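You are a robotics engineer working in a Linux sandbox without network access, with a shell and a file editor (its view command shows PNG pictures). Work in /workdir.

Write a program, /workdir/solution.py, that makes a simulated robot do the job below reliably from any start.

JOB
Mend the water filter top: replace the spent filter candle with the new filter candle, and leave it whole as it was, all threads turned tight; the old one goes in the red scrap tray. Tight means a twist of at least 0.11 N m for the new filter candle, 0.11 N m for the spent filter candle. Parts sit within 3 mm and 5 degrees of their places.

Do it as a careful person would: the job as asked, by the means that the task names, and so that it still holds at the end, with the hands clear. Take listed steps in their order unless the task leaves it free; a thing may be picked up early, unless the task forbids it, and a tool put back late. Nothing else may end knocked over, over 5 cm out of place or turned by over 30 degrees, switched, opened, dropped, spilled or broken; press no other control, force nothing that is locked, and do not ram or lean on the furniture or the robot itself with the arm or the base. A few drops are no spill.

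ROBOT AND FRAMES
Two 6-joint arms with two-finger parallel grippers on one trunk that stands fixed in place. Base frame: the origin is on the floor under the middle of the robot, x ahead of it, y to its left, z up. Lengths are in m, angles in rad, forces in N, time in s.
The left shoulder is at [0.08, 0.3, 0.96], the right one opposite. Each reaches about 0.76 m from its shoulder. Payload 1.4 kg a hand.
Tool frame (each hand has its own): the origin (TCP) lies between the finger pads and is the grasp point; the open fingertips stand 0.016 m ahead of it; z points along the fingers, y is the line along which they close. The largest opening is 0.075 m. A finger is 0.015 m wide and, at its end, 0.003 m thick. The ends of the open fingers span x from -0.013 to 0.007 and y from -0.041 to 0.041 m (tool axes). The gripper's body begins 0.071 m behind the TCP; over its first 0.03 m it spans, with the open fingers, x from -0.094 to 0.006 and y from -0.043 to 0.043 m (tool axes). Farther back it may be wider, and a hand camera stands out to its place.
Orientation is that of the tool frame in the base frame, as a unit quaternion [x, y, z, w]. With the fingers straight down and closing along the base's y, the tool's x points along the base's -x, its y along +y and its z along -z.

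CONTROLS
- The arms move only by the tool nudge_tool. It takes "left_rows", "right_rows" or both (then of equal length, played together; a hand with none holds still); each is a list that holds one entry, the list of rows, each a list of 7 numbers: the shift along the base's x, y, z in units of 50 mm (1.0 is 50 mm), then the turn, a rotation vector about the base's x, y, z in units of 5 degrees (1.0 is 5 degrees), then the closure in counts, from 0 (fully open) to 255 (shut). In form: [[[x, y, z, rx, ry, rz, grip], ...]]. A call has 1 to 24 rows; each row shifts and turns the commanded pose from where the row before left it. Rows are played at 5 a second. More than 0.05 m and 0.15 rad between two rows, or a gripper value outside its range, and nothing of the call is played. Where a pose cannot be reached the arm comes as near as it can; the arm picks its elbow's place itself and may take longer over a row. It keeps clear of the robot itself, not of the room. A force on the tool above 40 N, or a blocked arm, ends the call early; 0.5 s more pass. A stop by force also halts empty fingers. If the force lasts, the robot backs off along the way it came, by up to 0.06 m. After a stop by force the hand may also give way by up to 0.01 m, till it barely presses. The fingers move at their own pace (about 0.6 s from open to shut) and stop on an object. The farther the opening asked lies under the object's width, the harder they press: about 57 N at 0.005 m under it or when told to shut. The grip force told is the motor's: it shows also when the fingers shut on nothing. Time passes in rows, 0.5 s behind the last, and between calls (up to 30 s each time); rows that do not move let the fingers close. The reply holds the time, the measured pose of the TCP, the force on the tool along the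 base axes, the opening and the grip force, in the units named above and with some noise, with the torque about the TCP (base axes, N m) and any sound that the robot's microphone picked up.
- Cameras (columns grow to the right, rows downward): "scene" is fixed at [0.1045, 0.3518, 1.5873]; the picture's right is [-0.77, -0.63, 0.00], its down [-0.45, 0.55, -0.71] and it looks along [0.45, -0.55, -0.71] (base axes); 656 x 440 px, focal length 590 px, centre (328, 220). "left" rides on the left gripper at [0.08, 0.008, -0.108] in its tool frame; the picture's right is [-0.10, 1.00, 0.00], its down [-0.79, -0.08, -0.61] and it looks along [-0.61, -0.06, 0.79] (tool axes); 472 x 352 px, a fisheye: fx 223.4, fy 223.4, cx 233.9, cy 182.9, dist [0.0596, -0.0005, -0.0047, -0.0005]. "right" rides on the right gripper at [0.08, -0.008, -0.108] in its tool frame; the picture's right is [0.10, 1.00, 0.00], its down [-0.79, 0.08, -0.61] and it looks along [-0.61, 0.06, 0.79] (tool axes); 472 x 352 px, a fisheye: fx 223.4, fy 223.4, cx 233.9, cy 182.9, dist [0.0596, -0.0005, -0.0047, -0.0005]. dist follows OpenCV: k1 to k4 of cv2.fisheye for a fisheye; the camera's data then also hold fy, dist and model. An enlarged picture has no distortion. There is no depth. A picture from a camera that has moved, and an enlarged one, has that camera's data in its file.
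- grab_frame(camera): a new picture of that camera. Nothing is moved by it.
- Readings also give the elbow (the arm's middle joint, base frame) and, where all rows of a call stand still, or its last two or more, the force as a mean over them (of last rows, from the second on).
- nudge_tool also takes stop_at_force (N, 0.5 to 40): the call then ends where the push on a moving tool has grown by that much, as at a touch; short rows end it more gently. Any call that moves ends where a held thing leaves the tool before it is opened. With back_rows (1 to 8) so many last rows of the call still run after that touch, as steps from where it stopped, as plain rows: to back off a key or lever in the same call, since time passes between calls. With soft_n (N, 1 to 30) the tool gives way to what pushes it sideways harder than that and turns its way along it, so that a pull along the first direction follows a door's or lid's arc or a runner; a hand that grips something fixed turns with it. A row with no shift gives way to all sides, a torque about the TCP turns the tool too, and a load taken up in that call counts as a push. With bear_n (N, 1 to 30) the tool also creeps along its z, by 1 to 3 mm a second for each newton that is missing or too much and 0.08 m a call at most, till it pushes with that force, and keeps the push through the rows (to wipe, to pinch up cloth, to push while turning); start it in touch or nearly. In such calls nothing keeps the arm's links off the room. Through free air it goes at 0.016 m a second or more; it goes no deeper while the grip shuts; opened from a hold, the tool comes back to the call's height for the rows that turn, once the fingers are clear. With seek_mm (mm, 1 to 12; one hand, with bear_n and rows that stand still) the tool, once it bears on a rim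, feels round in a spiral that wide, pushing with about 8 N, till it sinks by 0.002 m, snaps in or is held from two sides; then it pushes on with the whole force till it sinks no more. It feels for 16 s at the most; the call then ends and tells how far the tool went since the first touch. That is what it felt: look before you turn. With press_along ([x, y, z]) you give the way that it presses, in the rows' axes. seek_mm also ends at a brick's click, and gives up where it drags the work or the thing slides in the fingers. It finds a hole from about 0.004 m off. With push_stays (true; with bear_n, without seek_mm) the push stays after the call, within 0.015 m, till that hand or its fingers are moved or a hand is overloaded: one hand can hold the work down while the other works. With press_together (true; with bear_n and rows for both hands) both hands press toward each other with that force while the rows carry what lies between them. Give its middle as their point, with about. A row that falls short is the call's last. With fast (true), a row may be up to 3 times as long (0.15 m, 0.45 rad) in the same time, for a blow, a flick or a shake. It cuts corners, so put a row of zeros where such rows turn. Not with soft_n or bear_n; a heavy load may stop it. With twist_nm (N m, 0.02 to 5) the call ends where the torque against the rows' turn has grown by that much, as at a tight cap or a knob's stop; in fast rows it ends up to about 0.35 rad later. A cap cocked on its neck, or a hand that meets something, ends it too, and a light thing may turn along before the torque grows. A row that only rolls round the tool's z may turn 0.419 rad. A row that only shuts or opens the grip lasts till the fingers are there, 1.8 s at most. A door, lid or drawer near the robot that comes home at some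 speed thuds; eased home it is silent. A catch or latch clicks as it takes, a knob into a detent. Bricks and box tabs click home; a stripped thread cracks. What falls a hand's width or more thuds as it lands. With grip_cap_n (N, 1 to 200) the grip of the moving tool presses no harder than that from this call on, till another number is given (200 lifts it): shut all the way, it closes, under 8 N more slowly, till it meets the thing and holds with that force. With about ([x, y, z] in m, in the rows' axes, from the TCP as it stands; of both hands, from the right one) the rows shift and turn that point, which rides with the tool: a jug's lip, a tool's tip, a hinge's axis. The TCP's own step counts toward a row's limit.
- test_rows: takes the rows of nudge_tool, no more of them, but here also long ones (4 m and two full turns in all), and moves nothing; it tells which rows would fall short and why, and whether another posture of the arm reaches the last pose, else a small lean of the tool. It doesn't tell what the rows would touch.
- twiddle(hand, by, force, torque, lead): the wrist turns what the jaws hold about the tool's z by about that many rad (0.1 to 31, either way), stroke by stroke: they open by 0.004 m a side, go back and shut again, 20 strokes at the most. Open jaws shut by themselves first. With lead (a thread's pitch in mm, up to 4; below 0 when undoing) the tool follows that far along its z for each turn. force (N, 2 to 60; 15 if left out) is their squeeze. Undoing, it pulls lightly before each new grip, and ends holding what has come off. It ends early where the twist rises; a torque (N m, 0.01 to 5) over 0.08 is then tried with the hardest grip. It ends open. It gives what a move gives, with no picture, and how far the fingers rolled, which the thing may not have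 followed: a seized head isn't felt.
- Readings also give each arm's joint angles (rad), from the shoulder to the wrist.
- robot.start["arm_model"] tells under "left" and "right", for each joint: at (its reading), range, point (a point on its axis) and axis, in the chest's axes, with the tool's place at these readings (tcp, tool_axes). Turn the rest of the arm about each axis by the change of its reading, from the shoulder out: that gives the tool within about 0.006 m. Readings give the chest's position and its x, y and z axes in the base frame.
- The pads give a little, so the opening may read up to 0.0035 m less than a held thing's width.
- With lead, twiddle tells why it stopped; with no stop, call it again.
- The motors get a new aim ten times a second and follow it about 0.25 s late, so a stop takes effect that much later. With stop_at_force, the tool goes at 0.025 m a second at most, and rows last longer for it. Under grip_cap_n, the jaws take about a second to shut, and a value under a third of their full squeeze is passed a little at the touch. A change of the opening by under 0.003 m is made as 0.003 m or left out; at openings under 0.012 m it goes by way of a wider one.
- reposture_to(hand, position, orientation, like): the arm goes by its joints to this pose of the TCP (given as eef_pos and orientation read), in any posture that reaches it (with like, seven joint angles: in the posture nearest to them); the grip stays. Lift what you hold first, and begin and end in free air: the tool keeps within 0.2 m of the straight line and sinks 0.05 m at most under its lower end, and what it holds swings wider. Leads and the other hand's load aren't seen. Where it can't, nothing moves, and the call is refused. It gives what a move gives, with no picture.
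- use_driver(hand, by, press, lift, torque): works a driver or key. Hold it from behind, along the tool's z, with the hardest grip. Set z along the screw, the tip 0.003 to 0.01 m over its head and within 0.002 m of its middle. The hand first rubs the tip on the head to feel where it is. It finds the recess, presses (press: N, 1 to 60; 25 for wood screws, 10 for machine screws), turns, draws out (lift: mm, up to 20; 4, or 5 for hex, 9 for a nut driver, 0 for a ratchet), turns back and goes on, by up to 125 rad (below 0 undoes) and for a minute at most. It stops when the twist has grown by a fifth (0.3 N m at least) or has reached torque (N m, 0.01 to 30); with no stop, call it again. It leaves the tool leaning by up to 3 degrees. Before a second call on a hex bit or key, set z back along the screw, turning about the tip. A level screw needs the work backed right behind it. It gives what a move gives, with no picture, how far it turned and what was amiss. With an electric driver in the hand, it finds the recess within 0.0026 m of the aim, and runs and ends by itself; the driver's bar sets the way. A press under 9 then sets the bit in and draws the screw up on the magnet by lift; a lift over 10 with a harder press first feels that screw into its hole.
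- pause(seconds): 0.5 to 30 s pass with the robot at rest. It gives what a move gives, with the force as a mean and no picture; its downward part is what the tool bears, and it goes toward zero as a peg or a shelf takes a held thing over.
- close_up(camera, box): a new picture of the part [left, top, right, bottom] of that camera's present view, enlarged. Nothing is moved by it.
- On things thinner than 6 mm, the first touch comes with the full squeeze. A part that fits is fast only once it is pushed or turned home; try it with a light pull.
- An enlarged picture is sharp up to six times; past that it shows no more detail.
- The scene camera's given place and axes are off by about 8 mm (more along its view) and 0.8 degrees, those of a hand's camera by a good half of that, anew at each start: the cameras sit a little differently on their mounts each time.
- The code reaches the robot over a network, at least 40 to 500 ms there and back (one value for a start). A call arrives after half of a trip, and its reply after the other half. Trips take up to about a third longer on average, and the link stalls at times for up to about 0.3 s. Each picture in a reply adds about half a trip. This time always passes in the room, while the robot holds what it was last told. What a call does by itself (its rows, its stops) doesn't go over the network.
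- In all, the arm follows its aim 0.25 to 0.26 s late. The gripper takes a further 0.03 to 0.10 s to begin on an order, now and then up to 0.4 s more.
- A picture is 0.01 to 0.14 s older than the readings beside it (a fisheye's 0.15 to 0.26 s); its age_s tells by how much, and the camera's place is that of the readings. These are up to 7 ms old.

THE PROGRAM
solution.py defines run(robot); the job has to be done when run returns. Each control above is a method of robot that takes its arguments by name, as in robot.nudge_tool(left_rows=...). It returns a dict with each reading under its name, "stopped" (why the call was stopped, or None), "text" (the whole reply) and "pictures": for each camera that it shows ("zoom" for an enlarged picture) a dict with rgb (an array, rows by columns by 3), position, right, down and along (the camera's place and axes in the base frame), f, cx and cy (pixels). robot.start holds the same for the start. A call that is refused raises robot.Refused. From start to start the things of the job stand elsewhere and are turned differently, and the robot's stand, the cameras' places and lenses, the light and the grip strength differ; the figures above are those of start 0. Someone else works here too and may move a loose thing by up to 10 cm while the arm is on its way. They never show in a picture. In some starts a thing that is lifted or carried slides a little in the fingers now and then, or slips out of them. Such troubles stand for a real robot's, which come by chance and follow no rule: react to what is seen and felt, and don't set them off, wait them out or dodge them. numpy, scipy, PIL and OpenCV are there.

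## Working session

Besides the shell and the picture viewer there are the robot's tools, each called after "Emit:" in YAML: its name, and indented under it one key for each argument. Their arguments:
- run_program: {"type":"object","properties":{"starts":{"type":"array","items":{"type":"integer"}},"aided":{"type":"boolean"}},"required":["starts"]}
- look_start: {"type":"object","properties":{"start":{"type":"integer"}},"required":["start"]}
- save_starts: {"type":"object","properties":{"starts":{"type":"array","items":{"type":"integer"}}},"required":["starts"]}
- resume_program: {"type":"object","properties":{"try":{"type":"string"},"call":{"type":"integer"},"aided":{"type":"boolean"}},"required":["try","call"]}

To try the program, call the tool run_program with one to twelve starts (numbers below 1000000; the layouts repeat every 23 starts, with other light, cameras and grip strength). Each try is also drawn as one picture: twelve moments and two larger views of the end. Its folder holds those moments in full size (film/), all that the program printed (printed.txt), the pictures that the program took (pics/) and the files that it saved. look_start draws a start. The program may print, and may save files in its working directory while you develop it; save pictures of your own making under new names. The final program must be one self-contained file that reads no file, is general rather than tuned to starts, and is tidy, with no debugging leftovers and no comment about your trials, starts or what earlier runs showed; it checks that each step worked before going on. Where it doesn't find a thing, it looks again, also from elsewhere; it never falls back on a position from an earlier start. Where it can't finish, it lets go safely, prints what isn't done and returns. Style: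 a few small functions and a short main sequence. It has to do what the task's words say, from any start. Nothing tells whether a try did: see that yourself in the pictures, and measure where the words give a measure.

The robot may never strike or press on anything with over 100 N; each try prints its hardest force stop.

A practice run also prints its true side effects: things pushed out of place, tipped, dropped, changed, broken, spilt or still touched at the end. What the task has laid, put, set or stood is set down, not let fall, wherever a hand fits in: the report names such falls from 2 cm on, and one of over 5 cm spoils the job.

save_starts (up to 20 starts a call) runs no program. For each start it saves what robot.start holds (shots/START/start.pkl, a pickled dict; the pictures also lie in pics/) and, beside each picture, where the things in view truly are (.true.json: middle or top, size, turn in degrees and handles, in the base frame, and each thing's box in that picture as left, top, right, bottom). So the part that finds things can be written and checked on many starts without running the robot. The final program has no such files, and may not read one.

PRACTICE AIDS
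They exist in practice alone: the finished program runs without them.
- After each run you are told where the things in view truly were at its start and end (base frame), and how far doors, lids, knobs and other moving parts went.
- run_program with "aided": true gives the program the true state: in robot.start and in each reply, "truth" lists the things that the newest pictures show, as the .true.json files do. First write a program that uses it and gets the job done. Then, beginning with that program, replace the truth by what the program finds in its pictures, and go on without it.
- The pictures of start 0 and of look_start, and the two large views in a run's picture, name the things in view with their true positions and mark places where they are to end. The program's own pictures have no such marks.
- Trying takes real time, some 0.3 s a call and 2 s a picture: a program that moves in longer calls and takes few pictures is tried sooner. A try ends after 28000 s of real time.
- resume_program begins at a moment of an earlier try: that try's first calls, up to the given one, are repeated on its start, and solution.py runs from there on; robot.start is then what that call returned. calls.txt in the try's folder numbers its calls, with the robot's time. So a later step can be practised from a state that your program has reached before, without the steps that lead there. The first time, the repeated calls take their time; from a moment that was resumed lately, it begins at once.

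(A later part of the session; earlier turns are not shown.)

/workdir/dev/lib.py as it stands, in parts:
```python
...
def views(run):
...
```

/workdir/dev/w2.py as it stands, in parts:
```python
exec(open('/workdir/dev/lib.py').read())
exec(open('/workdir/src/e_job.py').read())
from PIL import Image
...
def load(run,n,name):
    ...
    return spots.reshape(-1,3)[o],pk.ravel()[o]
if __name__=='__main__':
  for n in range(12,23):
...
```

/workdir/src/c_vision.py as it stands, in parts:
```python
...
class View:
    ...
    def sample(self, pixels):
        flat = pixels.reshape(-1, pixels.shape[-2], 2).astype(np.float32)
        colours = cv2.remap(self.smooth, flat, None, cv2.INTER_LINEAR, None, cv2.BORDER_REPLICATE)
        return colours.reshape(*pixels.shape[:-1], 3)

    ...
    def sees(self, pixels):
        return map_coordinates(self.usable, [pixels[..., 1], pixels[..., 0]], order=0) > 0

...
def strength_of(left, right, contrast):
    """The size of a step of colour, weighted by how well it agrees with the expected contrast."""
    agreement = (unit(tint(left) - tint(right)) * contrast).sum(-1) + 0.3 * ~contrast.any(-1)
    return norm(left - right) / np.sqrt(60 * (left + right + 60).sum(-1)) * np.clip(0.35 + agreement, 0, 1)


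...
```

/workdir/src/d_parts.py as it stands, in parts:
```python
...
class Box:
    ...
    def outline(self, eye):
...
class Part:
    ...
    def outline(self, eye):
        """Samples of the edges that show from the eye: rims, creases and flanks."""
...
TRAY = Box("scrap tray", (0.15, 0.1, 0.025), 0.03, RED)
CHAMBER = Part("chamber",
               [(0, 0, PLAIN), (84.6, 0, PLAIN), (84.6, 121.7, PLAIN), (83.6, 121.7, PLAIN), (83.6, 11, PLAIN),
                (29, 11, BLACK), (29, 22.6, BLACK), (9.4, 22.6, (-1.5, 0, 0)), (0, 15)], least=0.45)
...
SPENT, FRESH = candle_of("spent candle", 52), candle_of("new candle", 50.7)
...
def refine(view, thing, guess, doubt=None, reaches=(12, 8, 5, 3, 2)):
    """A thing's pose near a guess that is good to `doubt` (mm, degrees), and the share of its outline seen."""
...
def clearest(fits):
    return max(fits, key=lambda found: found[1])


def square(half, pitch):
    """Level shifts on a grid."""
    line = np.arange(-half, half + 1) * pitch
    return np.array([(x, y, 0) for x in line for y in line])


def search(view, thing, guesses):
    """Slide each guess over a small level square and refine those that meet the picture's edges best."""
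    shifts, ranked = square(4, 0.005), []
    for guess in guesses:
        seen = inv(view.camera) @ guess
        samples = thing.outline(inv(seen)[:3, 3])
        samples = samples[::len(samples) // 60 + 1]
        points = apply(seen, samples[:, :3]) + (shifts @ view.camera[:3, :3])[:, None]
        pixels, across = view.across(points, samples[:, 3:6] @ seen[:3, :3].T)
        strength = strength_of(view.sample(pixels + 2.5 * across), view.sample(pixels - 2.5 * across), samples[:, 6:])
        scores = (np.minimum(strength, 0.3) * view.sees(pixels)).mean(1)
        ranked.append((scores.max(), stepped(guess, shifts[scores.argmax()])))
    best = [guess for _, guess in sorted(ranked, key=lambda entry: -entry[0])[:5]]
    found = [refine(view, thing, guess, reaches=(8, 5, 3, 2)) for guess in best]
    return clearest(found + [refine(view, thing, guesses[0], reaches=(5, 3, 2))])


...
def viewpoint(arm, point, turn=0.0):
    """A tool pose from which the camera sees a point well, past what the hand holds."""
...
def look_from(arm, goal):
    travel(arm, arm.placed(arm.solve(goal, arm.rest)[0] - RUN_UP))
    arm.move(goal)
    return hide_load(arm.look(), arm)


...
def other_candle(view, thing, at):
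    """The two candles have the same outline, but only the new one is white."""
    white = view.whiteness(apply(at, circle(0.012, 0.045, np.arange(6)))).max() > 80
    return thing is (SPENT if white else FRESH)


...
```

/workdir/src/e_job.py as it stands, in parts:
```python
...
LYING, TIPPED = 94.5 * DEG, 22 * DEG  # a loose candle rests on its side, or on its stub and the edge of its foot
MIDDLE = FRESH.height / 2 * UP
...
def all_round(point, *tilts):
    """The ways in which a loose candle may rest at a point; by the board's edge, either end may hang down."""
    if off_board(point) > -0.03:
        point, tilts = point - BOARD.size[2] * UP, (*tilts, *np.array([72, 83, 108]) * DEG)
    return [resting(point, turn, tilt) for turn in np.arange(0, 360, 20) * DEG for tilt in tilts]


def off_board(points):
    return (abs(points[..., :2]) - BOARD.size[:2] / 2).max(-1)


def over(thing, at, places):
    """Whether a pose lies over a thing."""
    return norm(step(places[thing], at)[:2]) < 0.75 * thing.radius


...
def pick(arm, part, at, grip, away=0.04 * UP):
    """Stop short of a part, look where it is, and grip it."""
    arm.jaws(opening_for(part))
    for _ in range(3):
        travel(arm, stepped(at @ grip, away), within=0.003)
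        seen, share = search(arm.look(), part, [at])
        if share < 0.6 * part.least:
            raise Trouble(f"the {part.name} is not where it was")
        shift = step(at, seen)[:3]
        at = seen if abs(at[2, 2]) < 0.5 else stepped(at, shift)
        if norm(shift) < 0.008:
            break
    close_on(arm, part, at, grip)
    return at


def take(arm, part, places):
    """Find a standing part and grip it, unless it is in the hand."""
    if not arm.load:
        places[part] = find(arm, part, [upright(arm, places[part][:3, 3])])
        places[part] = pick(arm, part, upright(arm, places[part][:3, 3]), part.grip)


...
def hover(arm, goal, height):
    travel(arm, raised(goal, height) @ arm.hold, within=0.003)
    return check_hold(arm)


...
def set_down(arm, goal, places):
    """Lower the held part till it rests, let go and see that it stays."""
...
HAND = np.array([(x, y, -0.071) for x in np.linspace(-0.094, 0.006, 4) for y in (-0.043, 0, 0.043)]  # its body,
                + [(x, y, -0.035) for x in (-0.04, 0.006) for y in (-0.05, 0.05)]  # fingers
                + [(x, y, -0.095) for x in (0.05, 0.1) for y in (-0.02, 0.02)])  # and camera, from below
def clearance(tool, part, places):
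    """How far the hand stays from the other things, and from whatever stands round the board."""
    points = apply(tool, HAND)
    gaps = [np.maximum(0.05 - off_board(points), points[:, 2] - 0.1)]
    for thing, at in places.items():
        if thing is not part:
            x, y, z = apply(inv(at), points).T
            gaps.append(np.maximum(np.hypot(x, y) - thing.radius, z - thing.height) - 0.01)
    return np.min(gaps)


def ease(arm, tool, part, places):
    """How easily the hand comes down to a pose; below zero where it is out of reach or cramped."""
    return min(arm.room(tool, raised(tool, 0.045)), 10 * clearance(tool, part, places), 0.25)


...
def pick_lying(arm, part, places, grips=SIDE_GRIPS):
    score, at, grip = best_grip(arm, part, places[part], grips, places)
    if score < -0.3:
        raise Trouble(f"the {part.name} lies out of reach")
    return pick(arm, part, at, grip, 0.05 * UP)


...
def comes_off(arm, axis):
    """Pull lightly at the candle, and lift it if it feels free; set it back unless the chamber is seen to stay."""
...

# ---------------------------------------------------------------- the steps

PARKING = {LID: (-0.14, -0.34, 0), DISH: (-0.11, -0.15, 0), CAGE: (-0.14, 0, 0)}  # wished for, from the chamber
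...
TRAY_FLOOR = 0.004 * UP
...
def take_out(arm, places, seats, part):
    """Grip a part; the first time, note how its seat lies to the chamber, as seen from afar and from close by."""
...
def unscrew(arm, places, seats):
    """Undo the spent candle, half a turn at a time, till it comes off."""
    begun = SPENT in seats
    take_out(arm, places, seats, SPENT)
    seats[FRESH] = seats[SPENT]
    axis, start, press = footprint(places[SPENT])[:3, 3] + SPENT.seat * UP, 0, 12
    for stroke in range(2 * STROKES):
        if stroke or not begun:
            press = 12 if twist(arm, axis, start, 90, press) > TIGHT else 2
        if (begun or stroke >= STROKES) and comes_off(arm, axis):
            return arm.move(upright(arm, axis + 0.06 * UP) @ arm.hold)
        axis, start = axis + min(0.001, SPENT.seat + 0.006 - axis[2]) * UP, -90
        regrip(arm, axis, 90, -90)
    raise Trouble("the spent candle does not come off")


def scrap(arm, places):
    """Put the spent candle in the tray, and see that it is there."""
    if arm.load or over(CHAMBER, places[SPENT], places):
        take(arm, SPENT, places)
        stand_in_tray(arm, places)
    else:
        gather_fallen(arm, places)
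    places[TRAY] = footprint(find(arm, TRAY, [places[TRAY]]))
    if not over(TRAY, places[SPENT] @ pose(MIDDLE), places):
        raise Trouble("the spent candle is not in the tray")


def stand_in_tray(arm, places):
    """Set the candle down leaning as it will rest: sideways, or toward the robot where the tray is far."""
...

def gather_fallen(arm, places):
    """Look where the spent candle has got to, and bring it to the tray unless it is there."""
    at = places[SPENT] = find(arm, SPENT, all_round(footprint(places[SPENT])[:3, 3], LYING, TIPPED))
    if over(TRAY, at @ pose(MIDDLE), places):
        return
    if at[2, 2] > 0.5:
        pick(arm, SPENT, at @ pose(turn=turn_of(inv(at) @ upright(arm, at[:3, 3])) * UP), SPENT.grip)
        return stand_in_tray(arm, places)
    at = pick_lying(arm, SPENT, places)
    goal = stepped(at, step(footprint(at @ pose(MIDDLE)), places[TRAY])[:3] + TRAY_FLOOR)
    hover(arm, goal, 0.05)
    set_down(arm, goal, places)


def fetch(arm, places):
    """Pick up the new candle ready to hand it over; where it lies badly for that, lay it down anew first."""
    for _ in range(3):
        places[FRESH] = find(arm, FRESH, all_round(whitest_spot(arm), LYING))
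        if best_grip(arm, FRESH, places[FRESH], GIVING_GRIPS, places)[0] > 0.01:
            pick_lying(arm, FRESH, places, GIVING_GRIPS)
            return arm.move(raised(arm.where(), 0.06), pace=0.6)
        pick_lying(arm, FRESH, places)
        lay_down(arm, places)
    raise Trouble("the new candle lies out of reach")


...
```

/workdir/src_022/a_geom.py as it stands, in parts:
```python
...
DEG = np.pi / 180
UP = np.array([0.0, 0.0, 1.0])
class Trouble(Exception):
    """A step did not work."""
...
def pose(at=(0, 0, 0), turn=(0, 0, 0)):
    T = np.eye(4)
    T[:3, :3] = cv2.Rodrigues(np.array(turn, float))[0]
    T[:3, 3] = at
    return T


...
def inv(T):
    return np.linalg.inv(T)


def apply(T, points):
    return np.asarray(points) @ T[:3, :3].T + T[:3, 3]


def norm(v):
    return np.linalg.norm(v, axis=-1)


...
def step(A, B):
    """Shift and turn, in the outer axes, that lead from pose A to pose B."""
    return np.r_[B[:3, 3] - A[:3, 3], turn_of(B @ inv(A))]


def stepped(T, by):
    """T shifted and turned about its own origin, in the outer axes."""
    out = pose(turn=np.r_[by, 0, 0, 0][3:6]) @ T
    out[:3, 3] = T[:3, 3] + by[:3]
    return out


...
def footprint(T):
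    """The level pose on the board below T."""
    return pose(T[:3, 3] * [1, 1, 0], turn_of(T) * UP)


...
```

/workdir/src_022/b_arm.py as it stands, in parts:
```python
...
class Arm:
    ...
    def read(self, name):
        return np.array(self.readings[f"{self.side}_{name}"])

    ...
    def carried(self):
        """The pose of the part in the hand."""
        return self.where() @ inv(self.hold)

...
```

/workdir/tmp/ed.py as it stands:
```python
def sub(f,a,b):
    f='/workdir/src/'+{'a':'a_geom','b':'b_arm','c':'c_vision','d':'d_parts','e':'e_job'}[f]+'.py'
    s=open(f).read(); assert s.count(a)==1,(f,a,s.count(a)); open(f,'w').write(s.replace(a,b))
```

View /workdir/runs/025_start194/film.png

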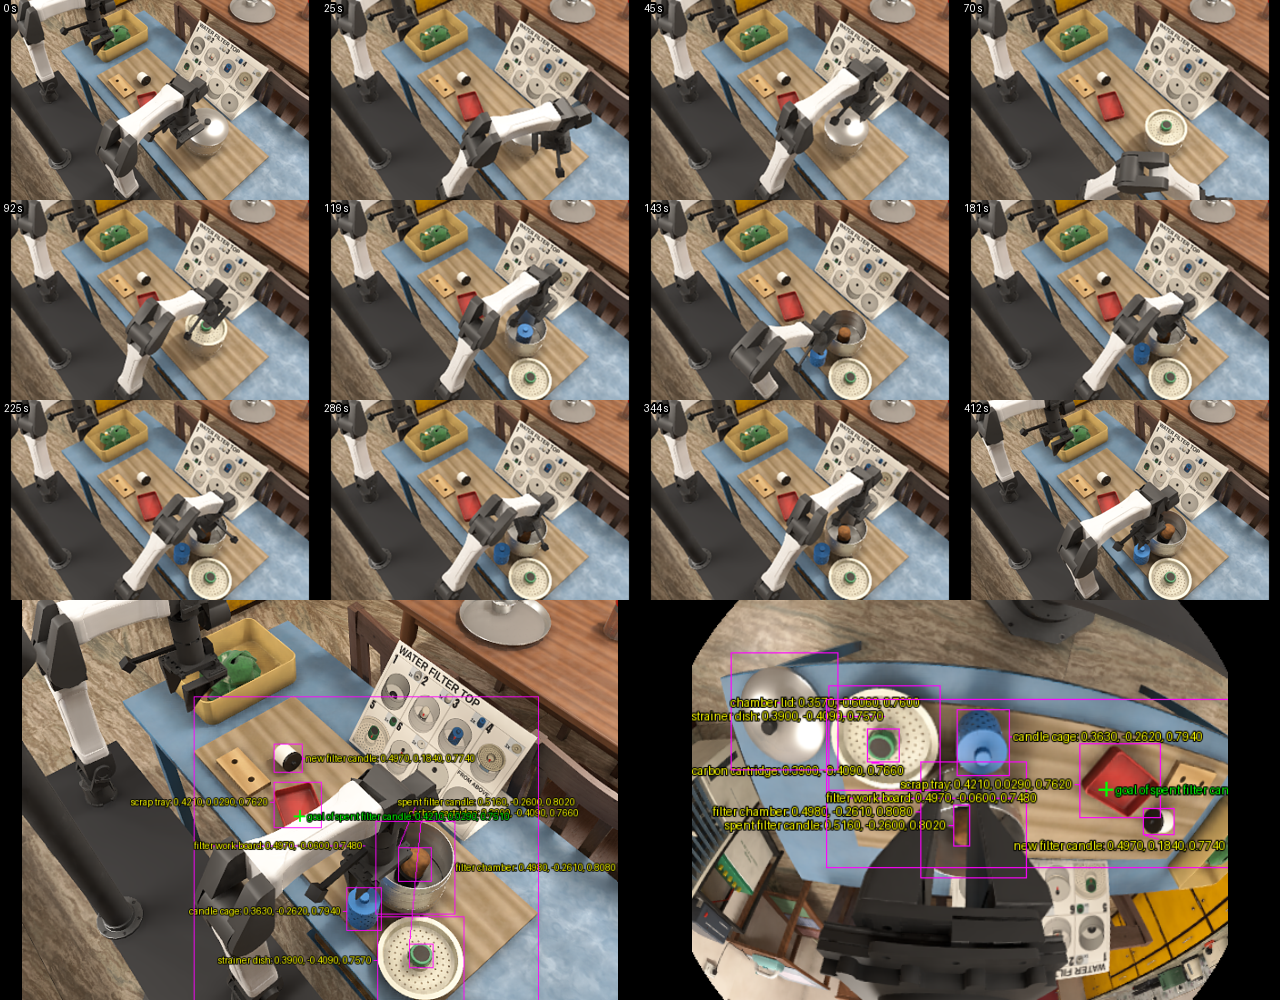

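```bash
cd /workdir; ls -d runs/*_start* | wc -l; grep -H "left the tool\|has left the fingers" runs/*/dev.txt | grep -v BACK | cut -c1-230; echo; grep -H "has left the fingers" runs/*/printed.txt | head; cat dev/fv.py; cat dev/mk.sh
```

```text
139
runs/012_start30/dev.txt:253 381 screw_in.start_thread.line_up.hover.travel !! stopped in row 4 (right hand): the held thing left the tool; the commanded pose is now the measured one []
runs/017_start75/dev.txt:441 687 put_back.hover.travel !! stopped in row 7 (right hand): the held thing left the tool; the commanded pose is now the measured one []
runs/019_start122/dev.txt:413 662 put_back.hover.travel !! stopped in row 6 (right hand): the held thing left the tool; the commanded pose is now the measured one []
runs/021_start166/dev.txt:386 588 put_back.hover.travel !! stopped in row 6 (right hand): the held thing left the tool; the commanded pose is now the measured one []
runs/024_start44/dev.txt:450 832 put_back.hover.travel !! stopped in row 8 (right hand): the held thing left the tool; the commanded pose is now the measured one ['heard: thud']
runs/024_start59/dev.txt:402 640 put_back.hover.travel !! stopped in row 6 (right hand): the held thing left the tool; the commanded pose is now the measured one []
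runs/025_start190/dev.txt:415 621 put_back.hover.travel !! stopped in row 7 (right hand): the held thing left the tool; the commanded pose is now the measured one []
runs/025_start194/dev.txt:184 325 scrap.stand_in_tray.find.travel !! stopped in row 8 (right hand): the held thing left the tool; the commanded pose is now the measured one ['heard: thud']
runs/025_start194/dev.txt:234 404 scrap.take.pick.close_on !! stopped in row 1 (right hand): the held thing left the tool; the commanded pose is now the measured one []

exec(open('/workdir/dev/lib.py').read())
# fv.py RUN cols size index...
ALL={t.name:t for t in(LID,DISH,CAGE,CHAMBER,SPENT,FRESH,TRAY)}
ims=[]; cols=int(sys.argv[1]); size=int(sys.argv[2])
for a in sys.argv[3:]:
    if 'start' in a:
        run='/workdir/runs/'+a; V=views(run); F=pickle.load(open(run+'/extra.pkl','rb'))['fits']; continue
    i=int(a.rstrip('f')); v=V[i]; last={}
    for f in F:
        if f[0]==i: last[f[1]]=f
    v.tag='%d '%i+' '.join('%.2f'%f[3] for f in last.values())
    if a.endswith('f') or not last: ims.append(cv2.resize(show(v,[(ALL[n],f[2]) for n,f in last.items()],crop=False),(size*4//3,size),interpolation=cv2.INTER_AREA))
    else:
        for n,f in last.items():
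            v.usable=np.unpackbits(f[5])[:v.usable.size].reshape(v.usable.shape); ims.append(show(v,[(ALL[n],f[2])],size=size))
grid(ims,cols,'/workdir/tmp/a.png')
cd /workdir; cat src/[a-e]_*.py ${1:+dev/$1.py} > solution.py; python3 -m py_compile solution.py; wc -l solution.py
```

```bash
cd /workdir; python3 - <<'E'
import pickle,numpy as np
np.set_printoptions(precision=3,suppress=True,linewidth=200)
L=pickle.load(open('runs/025_start194/log.pkl','rb'))
for i in range(182,191):
    n,kw,r,t=L[i]
    print(i,n,r.get('time_s'),r.get('right_eef_pos'),r.get('right_finger_gap'),r.get('stopped'))
    if 'right_rows' in kw: print(np.array(kw['right_rows'][0]))
print([t for t in L[190][2]['truth'] if 'spent' in t['name']])
E
```

```text
182 grab_frame None None None None
183 nudge_tool 322.2 [0.4903, -0.2639, 0.8769] 0.0521 None
[[ -0.046  -0.008  -0.054   0.      0.058  -0.09  255.   ]
 [ -0.012   0.003   0.03   -0.024   0.043  -1.615 255.   ]
 [ -0.004   0.035  -0.002  -0.055  -0.002   0.066 255.   ]
 [ -0.012   0.003   0.03   -0.025   0.035  -1.618 255.   ]
 [ -0.013   0.003   0.03   -0.026   0.035  -1.619 255.   ]
 [ -0.013   0.003   0.03   -0.027   0.035  -1.62  255.   ]
 [ -0.014   0.003   0.03   -0.028   0.035  -1.621 255.   ]
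 [ -0.014   0.004   0.031  -0.028   0.034  -1.623 255.   ]
 [ -0.015   0.004   0.031  -0.029   0.034  -1.625 255.   ]
 [ -0.015   0.005   0.032  -0.029   0.034  -1.627 255.   ]
 [ -0.016   0.005   0.032  -0.028   0.033  -1.629 255.   ]
 [ -0.016   0.006   0.033  -0.028   0.033  -1.631 255.   ]
 [ -0.016   0.007   0.034  -0.028   0.033  -1.633 255.   ]
 [  0.      0.      0.     -0.      0.      0.    255.   ]]
184 nudge_tool 325.3 [0.4789, -0.1995, 0.9597] 0.0177 stopped in row 8 (right hand): the held thing left the tool; the commanded pose is now the measured one
[[  0.086   0.021   0.124  -0.014  -0.175  -0.027 255.   ]
 [ -0.005  -0.      0.15    0.     -0.      0.    255.   ]
 [ -0.011  -0.001   0.3     0.     -0.      0.    255.   ]
 [ -0.019  -0.002   0.526   0.     -0.      0.    255.   ]
 [ -0.019  -0.002   0.525   0.     -0.      0.    255.   ]
 [ -0.024   0.028  -0.091   0.079   0.066   0.168 255.   ]
 [ -0.196   0.678  -0.002   0.045  -0.018   1.505 255.   ]
 [ -0.194   0.678  -0.      0.046  -0.017   1.505 255.   ]
 [  0.023   0.006  -0.161  -0.07    0.282  -0.    255.   ]
 [ -0.194   0.68    0.001   0.062  -0.012   1.503 255.   ]
 [ -0.193   0.681   0.001   0.063  -0.01    1.503 255.   ]
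 [ -0.192   0.681   0.002   0.065  -0.009   1.502 255.   ]
 [  0.      0.      0.      0.     -0.      0.    255.   ]]
185 nudge_tool 326.6 [0.4788, -0.1989, 0.9597] 0.0648 None
[[ 0.  0.  0.  0.  0.  0. 34.]]
186 nudge_tool 328.4 [0.4803, -0.1981, 1.0078] 0.0648 None
[[ 0.045  0.012  0.016  0.021 -0.045 -0.009 34.   ]
 [-0.005  0.001  0.446  0.005 -0.004  0.001 34.   ]
 [-0.004  0.009  0.     0.039  0.018 -0.121 34.   ]
 [-0.005  0.001  0.446  0.005 -0.004  0.001 34.   ]
 [ 0.     0.     0.     0.     0.    -0.    34.   ]]
187 nudge_tool 330.8 [0.5006, -0.2124, 0.9516] 0.0648 None
[[-0.014 -0.058 -0.044 -0.17   0.107 -0.015 34.   ]
 [ 0.204 -0.114  0.016 -0.21   1.109 -0.577 34.   ]
 [ 0.166 -0.12  -0.047  0.019  0.072 -0.6   34.   ]
 [-0.054 -0.018 -0.092 -0.06   0.204  0.1   34.   ]
 [ 0.025  0.004 -0.578 -0.15   0.773  0.018 34.   ]
 [ 0.072  0.013  0.293  0.109 -0.581 -0.    34.   ]
 [ 0.023  0.004 -0.617 -0.052  0.27   0.006 34.   ]
 [ 0.     0.     0.    -0.    -0.     0.    34.   ]]
188 nudge_tool 332.2 [0.4976, -0.2017, 0.943] 0.0648 None
[[-0.04   0.092 -0.245 -0.01   0.468 -0.013 34.   ]
 [-0.038  0.166 -0.001 -0.258 -0.041 -0.034 34.   ]
 [ 0.     0.     0.    -0.     0.    -0.    34.   ]]
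189 pause 333.4 [0.4976, -0.2016, 0.943] 0.0648 None
190 grab_frame None None None None
[{'name': 'spent filter candle', 'centre': [0.499, -0.258, 0.802], 'size': [0.057, 0.057, 0.069], 'yaw': -93.0, 'tilt': 18, 'foot_top_z': [0.759, 0.845]}]
```

```bash
cd /workdir; cat dev/lib.py; python3 dev/fv.py 3 330 025_start194 190f 194f 198f 202f 211f 215f 219f 223f 227f
```

```text
import sys,pickle,glob,json,time
for f in sorted(glob.glob('/workdir/src/[a-d]_*.py')): exec(compile(open(f).read(),f,'exec'))
sys.path.insert(0,'/workdir/dev'); from cam import grid
np.set_printoptions(precision=4,suppress=True,linewidth=200)
class Pin(View):
    def __init__(s,p,camera):
        View.__init__(s,dict(p,dist=[0,0,0,0]),camera); s.lens=np.tan; s.usable[2:-2,2:-2]=1
class FakeArm:
    def __init__(s,m,g): s.mount=m; s.gap=lambda:g
def frame(p): T=np.eye(4); T[:3,:3]=np.transpose([p['right'],p['down'],p['along']]); T[:3,3]=p['position']; return T
def views(run):
    log=pickle.load(open(run+'/log.pkl','rb')); ex=pickle.load(open(run+'/extra.pkl','rb')); out={}; last={}
    for i,tag,side,C,m,g in ex['views']:
        p=list(log[i][2]['pictures'].values())[0]
        if side.startswith('zoom'):
            s=side[4:]; st=log[0][2] if 'left' in log[0][2]['pictures'] else pickle.load(open('/workdir/shots/'+run.split('start')[1]+'/start.pkl','rb')); full=st['pictures'][s]
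            rd={}
            for e in log[:i]: rd.update(e[2])
            def rp(r): return pose(r[s+'_eef_pos'],Rotation.from_quat(r[s+'_orientation']).as_rotvec())
            told=rp(rd)@inv(rp(st))@frame(full)
            v=Pin(p,C@inv(told)@frame(p) if told is not None else C)
        else: v=hide_hand(View(p,C),FakeArm(m,g))
        v.tag=f'{i} {tag} {side}'; v.mount=m; out[i]=v
    return out
def show(v,items,scale=2,crop=True,size=472):
    im=cv2.resize(v.rgb,None,fx=scale,fy=scale,interpolation=cv2.INTER_CUBIC); P=[]
    for part,T in items:
        S=inv(v.camera)@T; s=part.outline(inv(S)[:3,3]); px,ac=v.across(apply(S,s[:,:3]),s[:,3:6]@S[:3,:3].T); f,g=v.edges(px,ac,s[:,6:],2)
        ok=g&(norm(f-px)<1); se=v.sees(px)
        for p,o,e in zip(px,ok,se):
            if e: cv2.circle(im,tuple(((p+.5)*scale*16-8).astype(int)),12,(0,255,0) if o else (255,0,255),-1,cv2.LINE_AA,4); P.append(p)
    if crop and P:
        P=np.array(P)*scale; c=(P.min(0)+P.max(0))/2; h=max((P.max(0)-P.min(0)).max()/2+15,40); k=size/(2*h)
        im=cv2.warpAffine(im,np.array([[k,0,size/2-k*c[0]],[0,k,size/2-k*c[1]]]),(size,size),flags=cv2.INTER_LINEAR)
    cv2.putText(im,v.tag,(3,14),0,.5,(255,255,0)); return im
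```

View /workdir/tmp/a.png

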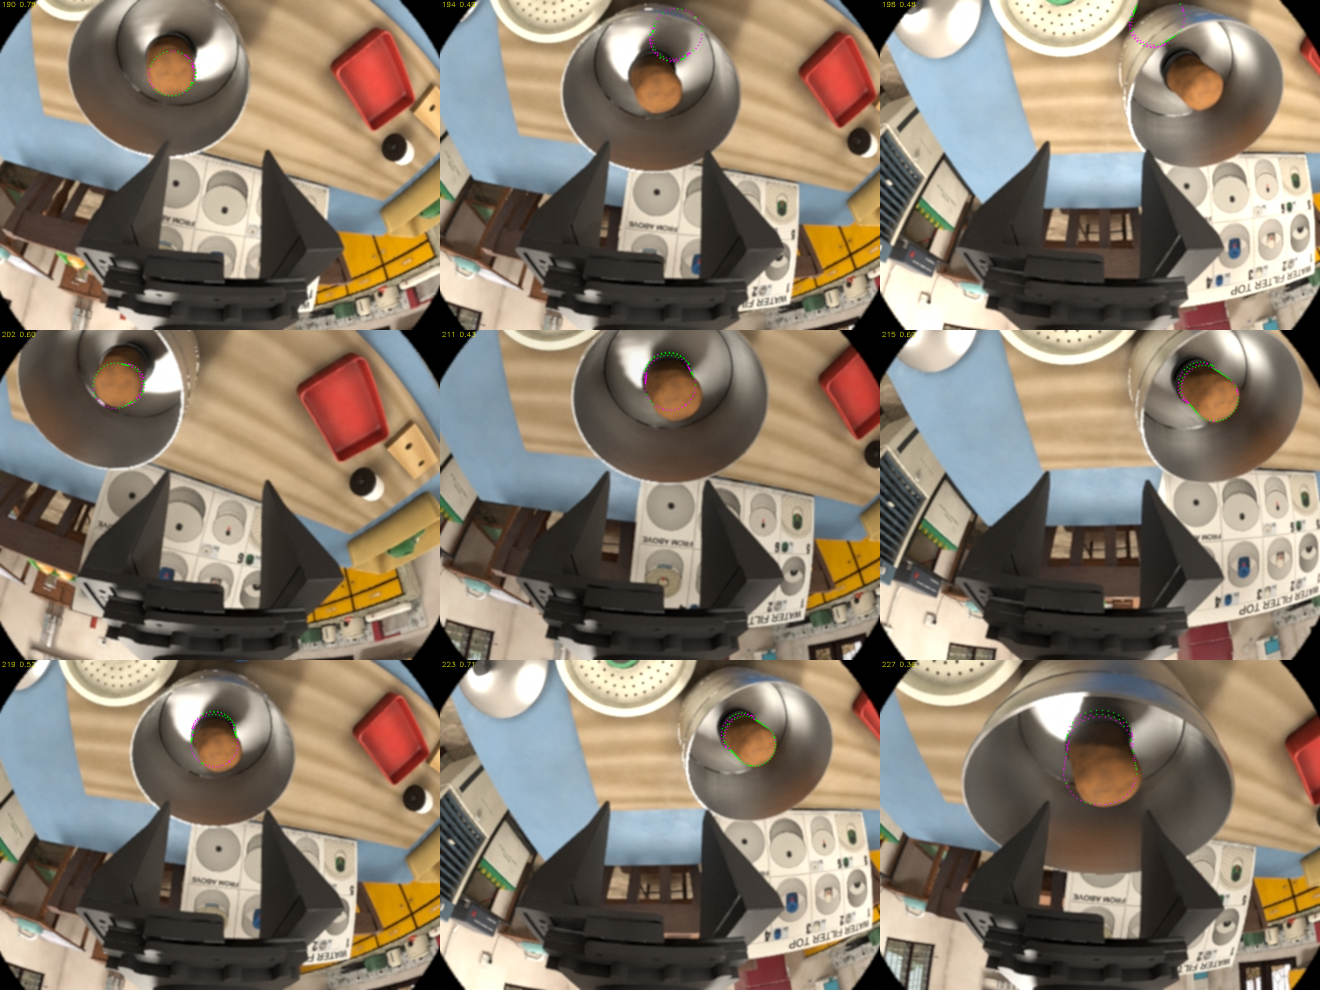

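```bash
cd /workdir; cp -r src src_025; cat > tmp/mv.py <<'E'
exec(open('/workdir/dev/lib.py').read())
src=open('/workdir/src/e_job.py').read(); exec(src)
def edge_scores(view, thing, guess, shifts):
    seen = inv(view.camera) @ guess
    samples = thing.outline(inv(seen)[:3, 3])
    samples = samples[::len(samples) // 60 + 1]
    points = apply(seen, samples[:, :3]) + (shifts @ view.camera[:3, :3])[:, None]
    pixels, across = view.across(points, samples[:, 3:6] @ seen[:3, :3].T)
    strength = strength_of(view.sample(pixels + 2.5 * across), view.sample(pixels - 2.5 * across), samples[:, 6:])
    return (np.minimum(strength, 0.3) * view.sees(pixels)).mean(1)
def likeliest(views, thing, guesses,n=8):
    shifts, ranked = square(4, 0.005), []
    for guess in guesses:
        scores = sum(edge_scores(view, thing, guess, shifts) for view in views)
        ranked.append((scores.max(), stepped(guess, shifts[scores.argmax()])))
    return sorted(ranked, key=lambda entry: -entry[0])[:n]
def agree(views, thing, at):
    for view in views * 2:
        at, share = refine(view, thing, at, (2, 2, 2, 3, 3, 0.1), (5, 3, 2))
    return at, np.mean([refine(view, thing, at, (1,1,1,1,1,.1), (2,))[1] for view in views])
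def d(T):
    z=T[:3,2]; return '%s tilt %.0f az %.0f'%((apply(T,MIDDLE)*1000).round(),np.degrees(np.arccos(z[2])),np.degrees(np.arctan2(z[1],z[0])))
if __name__=='__main__':
    V=views('/workdir/runs/025_start194'); ch=np.array([0,-.201,0])
    for ids in (194,198,202),(211,215,190),(219,223,202):
        vs=[V[i] for i in ids]; t=time.time(); G=[pose(ch+.018*UP)]
        for shift in square(2,.045):
            spot=ch+[0,.03,0]+shift
            for h in ((.011,.0226) if norm(spot-ch)<.075 else (0,)): G+=all_round(spot+h*UP,LYING,TIPPED)
        R=likeliest(vs,SPENT,G); print(ids,len(G),time.time()-t)
        for s,g in R:
            a,sh=agree(vs,SPENT,g); print('  %.3f'%s,d(g),'->',d(a),'%.2f'%sh)
E
python3 tmp/mv.py
```

```text
(194, 198, 202) 1153 19.58760166168213
  0.528 [   0. -196.   45.] tilt 22 az 40 -> [   1. -194.   55.] tilt 16 az 82 0.68
  0.525 [   0. -196.   57.] tilt 22 az 60 -> [   1. -194.   54.] tilt 17 az 82 0.67
  0.523 [   0. -196.   57.] tilt 22 az 80 -> [   1. -194.   55.] tilt 16 az 83 0.67
  0.508 [   0. -196.   45.] tilt 22 az 60 -> [   1. -194.   55.] tilt 16 az 82 0.68
  0.507 [   0. -196.   57.] tilt 22 az 40 -> [   1. -194.   55.] tilt 16 az 82 0.66
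  0.491 [   0. -196.   45.] tilt 22 az 20 -> [   1. -194.   55.] tilt 16 az 82 0.68
  0.476 [   0. -196.   57.] tilt 22 az 20 -> [   1. -194.   55.] tilt 16 az 82 0.66
  0.473 [   5. -196.   45.] tilt 22 az 80 -> [   1. -194.   55.] tilt 16 az 82 0.68
(211, 215, 190) 1153 15.95737624168396
  0.547 [   0. -196.   57.] tilt 22 az 60 -> [   1. -195.   54.] tilt 16 az 80 0.68
  0.528 [   0. -196.   45.] tilt 22 az 40 -> [   1. -195.   54.] tilt 17 az 80 0.68
  0.520 [   0. -196.   57.] tilt 22 az 80 -> [   1. -195.   55.] tilt 17 az 80 0.69
  0.520 [   0. -196.   57.] tilt 22 az 40 -> [   1. -195.   55.] tilt 17 az 80 0.70
  0.503 [   0. -196.   45.] tilt 22 az 60 -> [   1. -195.   55.] tilt 16 az 80 0.69
  0.473 [   0. -196.   57.] tilt 22 az 20 -> [   1. -195.   55.] tilt 17 az 81 0.70
  0.472 [   5. -191.   45.] tilt 22 az 60 -> [   1. -195.   55.] tilt 17 az 81 0.69
  0.471 [   5. -191.   45.] tilt 22 az 40 -> [   1. -195.   54.] tilt 17 az 81 0.69
(219, 223, 202) 1153 14.798162460327148
  0.544 [   0. -196.   45.] tilt 22 az 40 -> [   1. -194.   54.] tilt 17 az 76 0.67
  0.520 [   0. -196.   57.] tilt 22 az 60 -> [   1. -194.   55.] tilt 16 az 82 0.70
  0.519 [   0. -196.   57.] tilt 22 az 80 -> [   1. -194.   54.] tilt 16 az 82 0.68
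  0.515 [   0. -196.   45.] tilt 22 az 60 -> [   1. -194.   54.] tilt 16 az 82 0.69
  0.510 [   0. -196.   57.] tilt 22 az 40 -> [   1. -194.   54.] tilt 16 az 82 0.68
  0.510 [   0. -196.   45.] tilt 22 az 20 -> [   1. -194.   55.] tilt 17 az 83 0.68
  0.477 [   5. -196.   45.] tilt 22 az 80 -> [   1. -194.   55.] tilt 16 az 83 0.68
  0.473 [   0. -196.   57.] tilt 22 az 20 -> [   1. -194.   55.] tilt 16 az 82 0.67
```

```bash
cd /workdir; cat tmp/ed.py; cat > tmp/e1.py <<'E'
exec(open('/workdir/tmp/ed.py').read())
sub('d','''def search(view, thing, guesses):
    """Slide each guess over a small level square and refine those that meet the picture's edges best."""
    shifts, ranked = square(4, 0.005), []
    for guess in guesses:
        seen = inv(view.camera) @ guess
        samples = thing.outline(inv(seen)[:3, 3])
        samples = samples[::len(samples) // 60 + 1]
        points = apply(seen, samples[:, :3]) + (shifts @ view.camera[:3, :3])[:, None]
        pixels, across = view.across(points, samples[:, 3:6] @ seen[:3, :3].T)
        strength = strength_of(view.sample(pixels + 2.5 * across), view.sample(pixels - 2.5 * across), samples[:, 6:])
        scores = (np.minimum(strength, 0.3) * view.sees(pixels)).mean(1)
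        ranked.append((scores.max(), stepped(guess, shifts[scores.argmax()])))
    best = [guess for _, guess in sorted(ranked, key=lambda entry: -entry[0])[:5]]
    found = [refine(view, thing, guess, reaches=(8, 5, 3, 2)) for guess in best]
    return clearest(found + [refine(view, thing, guesses[0], reaches=(5, 3, 2))])
''','''def edge_scores(view, thing, guess, shifts):
    """How well a thing's outline meets the picture's edges at each shift from the guess."""
    seen = inv(view.camera) @ guess
    samples = thing.outline(inv(seen)[:3, 3])
    samples = samples[::len(samples) // 60 + 1]
    points = apply(seen, samples[:, :3]) + (shifts @ view.camera[:3, :3])[:, None]
    pixels, across = view.across(points, samples[:, 3:6] @ seen[:3, :3].T)
    strength = strength_of(view.sample(pixels + 2.5 * across), view.sample(pixels - 2.5 * across), samples[:, 6:])
    return (np.minimum(strength, 0.3) * view.sees(pixels)).mean(1)


def ranked(views, thing, guesses):
    """Each guess slid to its best place within a small level square, the best first."""
    shifts, slid = square(4, 0.005), []
    for guess in guesses:
        scores = sum(edge_scores(view, thing, guess, shifts) for view in views)
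        slid.append((scores.max(), stepped(guess, shifts[scores.argmax()])))
    return [guess for _, guess in sorted(slid, key=lambda entry: -entry[0])]


def search(view, thing, guesses):
    found = [refine(view, thing, guess, reaches=(8, 5, 3, 2)) for guess in ranked([view], thing, guesses)[:5]]
    return clearest(found + [refine(view, thing, guesses[0], reaches=(5, 3, 2))])


def reconcile(views, thing, at):
    """The pose near a guess that suits several pictures, and the mean share of the outline seen in them."""
    for view in views * 2:
        at, _ = refine(view, thing, at, (2, 2, 2, 3, 3, 0.1), (5, 3, 2))
    return at, np.mean([refine(view, thing, at, (1, 1, 1, 1, 1, 0.1), (2,))[1] for view in views])
''')
sub('e','''def off_board(points):''','''def stands(at):
    return at[2, 2] > 0.5


def off_board(points):''')
sub('e','''        at = seen if abs(at[2, 2]) < 0.5 else stepped(at, shift)''','''        at = stepped(at, shift) if stands(at) else seen''')
sub('e','''    """How far the hand stays from the other things, and from whatever stands round the board."""
    points = apply(tool, HAND)
    gaps = [np.maximum(0.05 - off_board(points), points[:, 2] - 0.1)]
    for thing, at in places.items():
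        if thing is not part:
            x, y, z = apply(inv(at), points).T
            gaps.append(np.maximum(np.hypot(x, y) - thing.radius, z - thing.height) - 0.01)
''','''    """How far the hand stays from the other things' walls, and from whatever stands round the board."""
    points = apply(tool, HAND)
    gaps = [np.maximum(0.05 - off_board(points), points[:, 2] - 0.1)]
    for thing, at in places.items():
        if thing is not part:
            x, y, z = apply(inv(at), points).T
            side = -1 if thing is CHAMBER and over(thing, tool, places) else 1
            gaps.append(np.maximum(side * (np.hypot(x, y) - thing.radius), z - thing.height) - 0.01)
''')
sub('e','''# ---------------------------------------------------------------- the steps
''','''# ---------------------------------------------------------------- a candle that has got away

def find_loose(arm, candle, places):
    """Look from three sides, round the place where a candle was lost, how it stands, leans or lies."""
    point, chamber = footprint(places[candle])[:3, 3], places[CHAMBER][:3, 3]
    views = [look_from(arm, viewpoint(arm, point + (0.03, aside, 0.05))) for aside in (-0.09, 0.09, 0)]
    guesses = [pose(chamber + candle.seat * UP)]
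    for spot in point + square(3, 0.045):
        guesses += all_round(spot + 0.017 * UP * (norm(spot - chamber) < CHAMBER.radius), LYING, TIPPED)
    likely = [guess for guess in ranked(views, candle, guesses) if not other_candle(views[-1], candle, guess)]
    fits = [reconcile(views, candle, guess) for guess in likely[:10] + guesses[:1]]
    at, share = clearest((at, share * (not other_candle(views[-1], candle, at))) for at, share in fits)
    if share < 0.7 * candle.least:
        raise Trouble(f"the {candle.name} is not to be found")
    places[candle] = at
    return at


def pick_loose(arm, candle, at, places):
    """Grip a candle by its side or its dome, where the hand has most room; tells whether it is off the thread."""
    if not stands(at):
        pick_lying(arm, candle, places)
        return True
    spun = [at @ pose(turn=spin * UP) for spin in np.arange(0, 360, 15) * DEG]
    at = max(spun, key=lambda at: ease(arm, at @ candle.grip, candle, places))
    places[candle] = pick(arm, candle, at, candle.grip, 0.04 * at[:3, 2])
    return not over(CHAMBER, at, places) or comes_off(arm, places[CHAMBER][:3, 3])


# ---------------------------------------------------------------- the steps
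''')
sub('e','''    begun = SPENT in seats
    take_out(arm, places, seats, SPENT)
    seats[FRESH] = seats[SPENT]
    axis,''','''    begun = SPENT in seats
    if not begun:
        take_out(arm, places, seats, SPENT)
        seats[FRESH] = seats[SPENT]
    elif not arm.load and pick_loose(arm, SPENT, find_loose(arm, SPENT, places), places):
        return
    axis,''')
sub('e','''    if arm.load or over(CHAMBER, places[SPENT], places):
        take(arm, SPENT, places)
        stand_in_tray(arm, places)
    else:
        gather_fallen(arm, places)
''','''    if not arm.load and not over(TRAY, find_loose(arm, SPENT, places) @ pose(MIDDLE), places):
        pick_loose(arm, SPENT, places[SPENT], places)
    if arm.load:
        (stand_in_tray if stands(arm.carried()) else lay_in_tray)(arm, places)
''')
s=open('/workdir/src/e_job.py').read()
a=s.index('def gather_fallen'); b=s.index('def fetch(')
s=s[:a]+'''def lay_in_tray(arm, places):
    at = places[SPENT]
    goal = stepped(at, step(footprint(at @ pose(MIDDLE)), places[TRAY])[:3] + TRAY_FLOOR)
    hover(arm, goal, 0.05)
    set_down(arm, goal, places)


'''+s[b:]
open('/workdir/src/e_job.py','w').write(s)
E
python3 tmp/e1.py; grep -n "def lay_down" -A12 src/e_job.py
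```

```text
def sub(f,a,b):
    f='/workdir/src/'+{'a':'a_geom','b':'b_arm','c':'c_vision','d':'d_parts','e':'e_job'}[f]+'.py'
    s=open(f).read(); assert s.count(a)==1,(f,a,s.count(a)); open(f,'w').write(s.replace(a,b))
216:def lay_down(arm, places):
217-    """Lay the new candle on the board so that it is easy to pick up again."""
218-    spots = [free_spot(arm, FRESH, places, np.array([0, y, 0])) for y in (0.3, 0.34, 0.26)]
219-    goals = [resting(spot, arm.heading(spot) + turn * DEG) for spot in spots for turn in (80, -80, 95, -95)]
220-    goal = max(goals, key=lambda goal: min(ease(arm, goal @ arm.hold, FRESH, places),
221-                                           best_grip(arm, FRESH, goal, GIVING_GRIPS, places)[0]))
222-    arm.move(raised(arm.where(), 0.09), pace=0.6)
223-    arm.move(*arm.swing(raised(goal, 0.09) @ arm.hold))
224-    set_down(arm, goal, places)
225-
226-
227-# ---------------------------------------------------------------- turning the candle
228-
```

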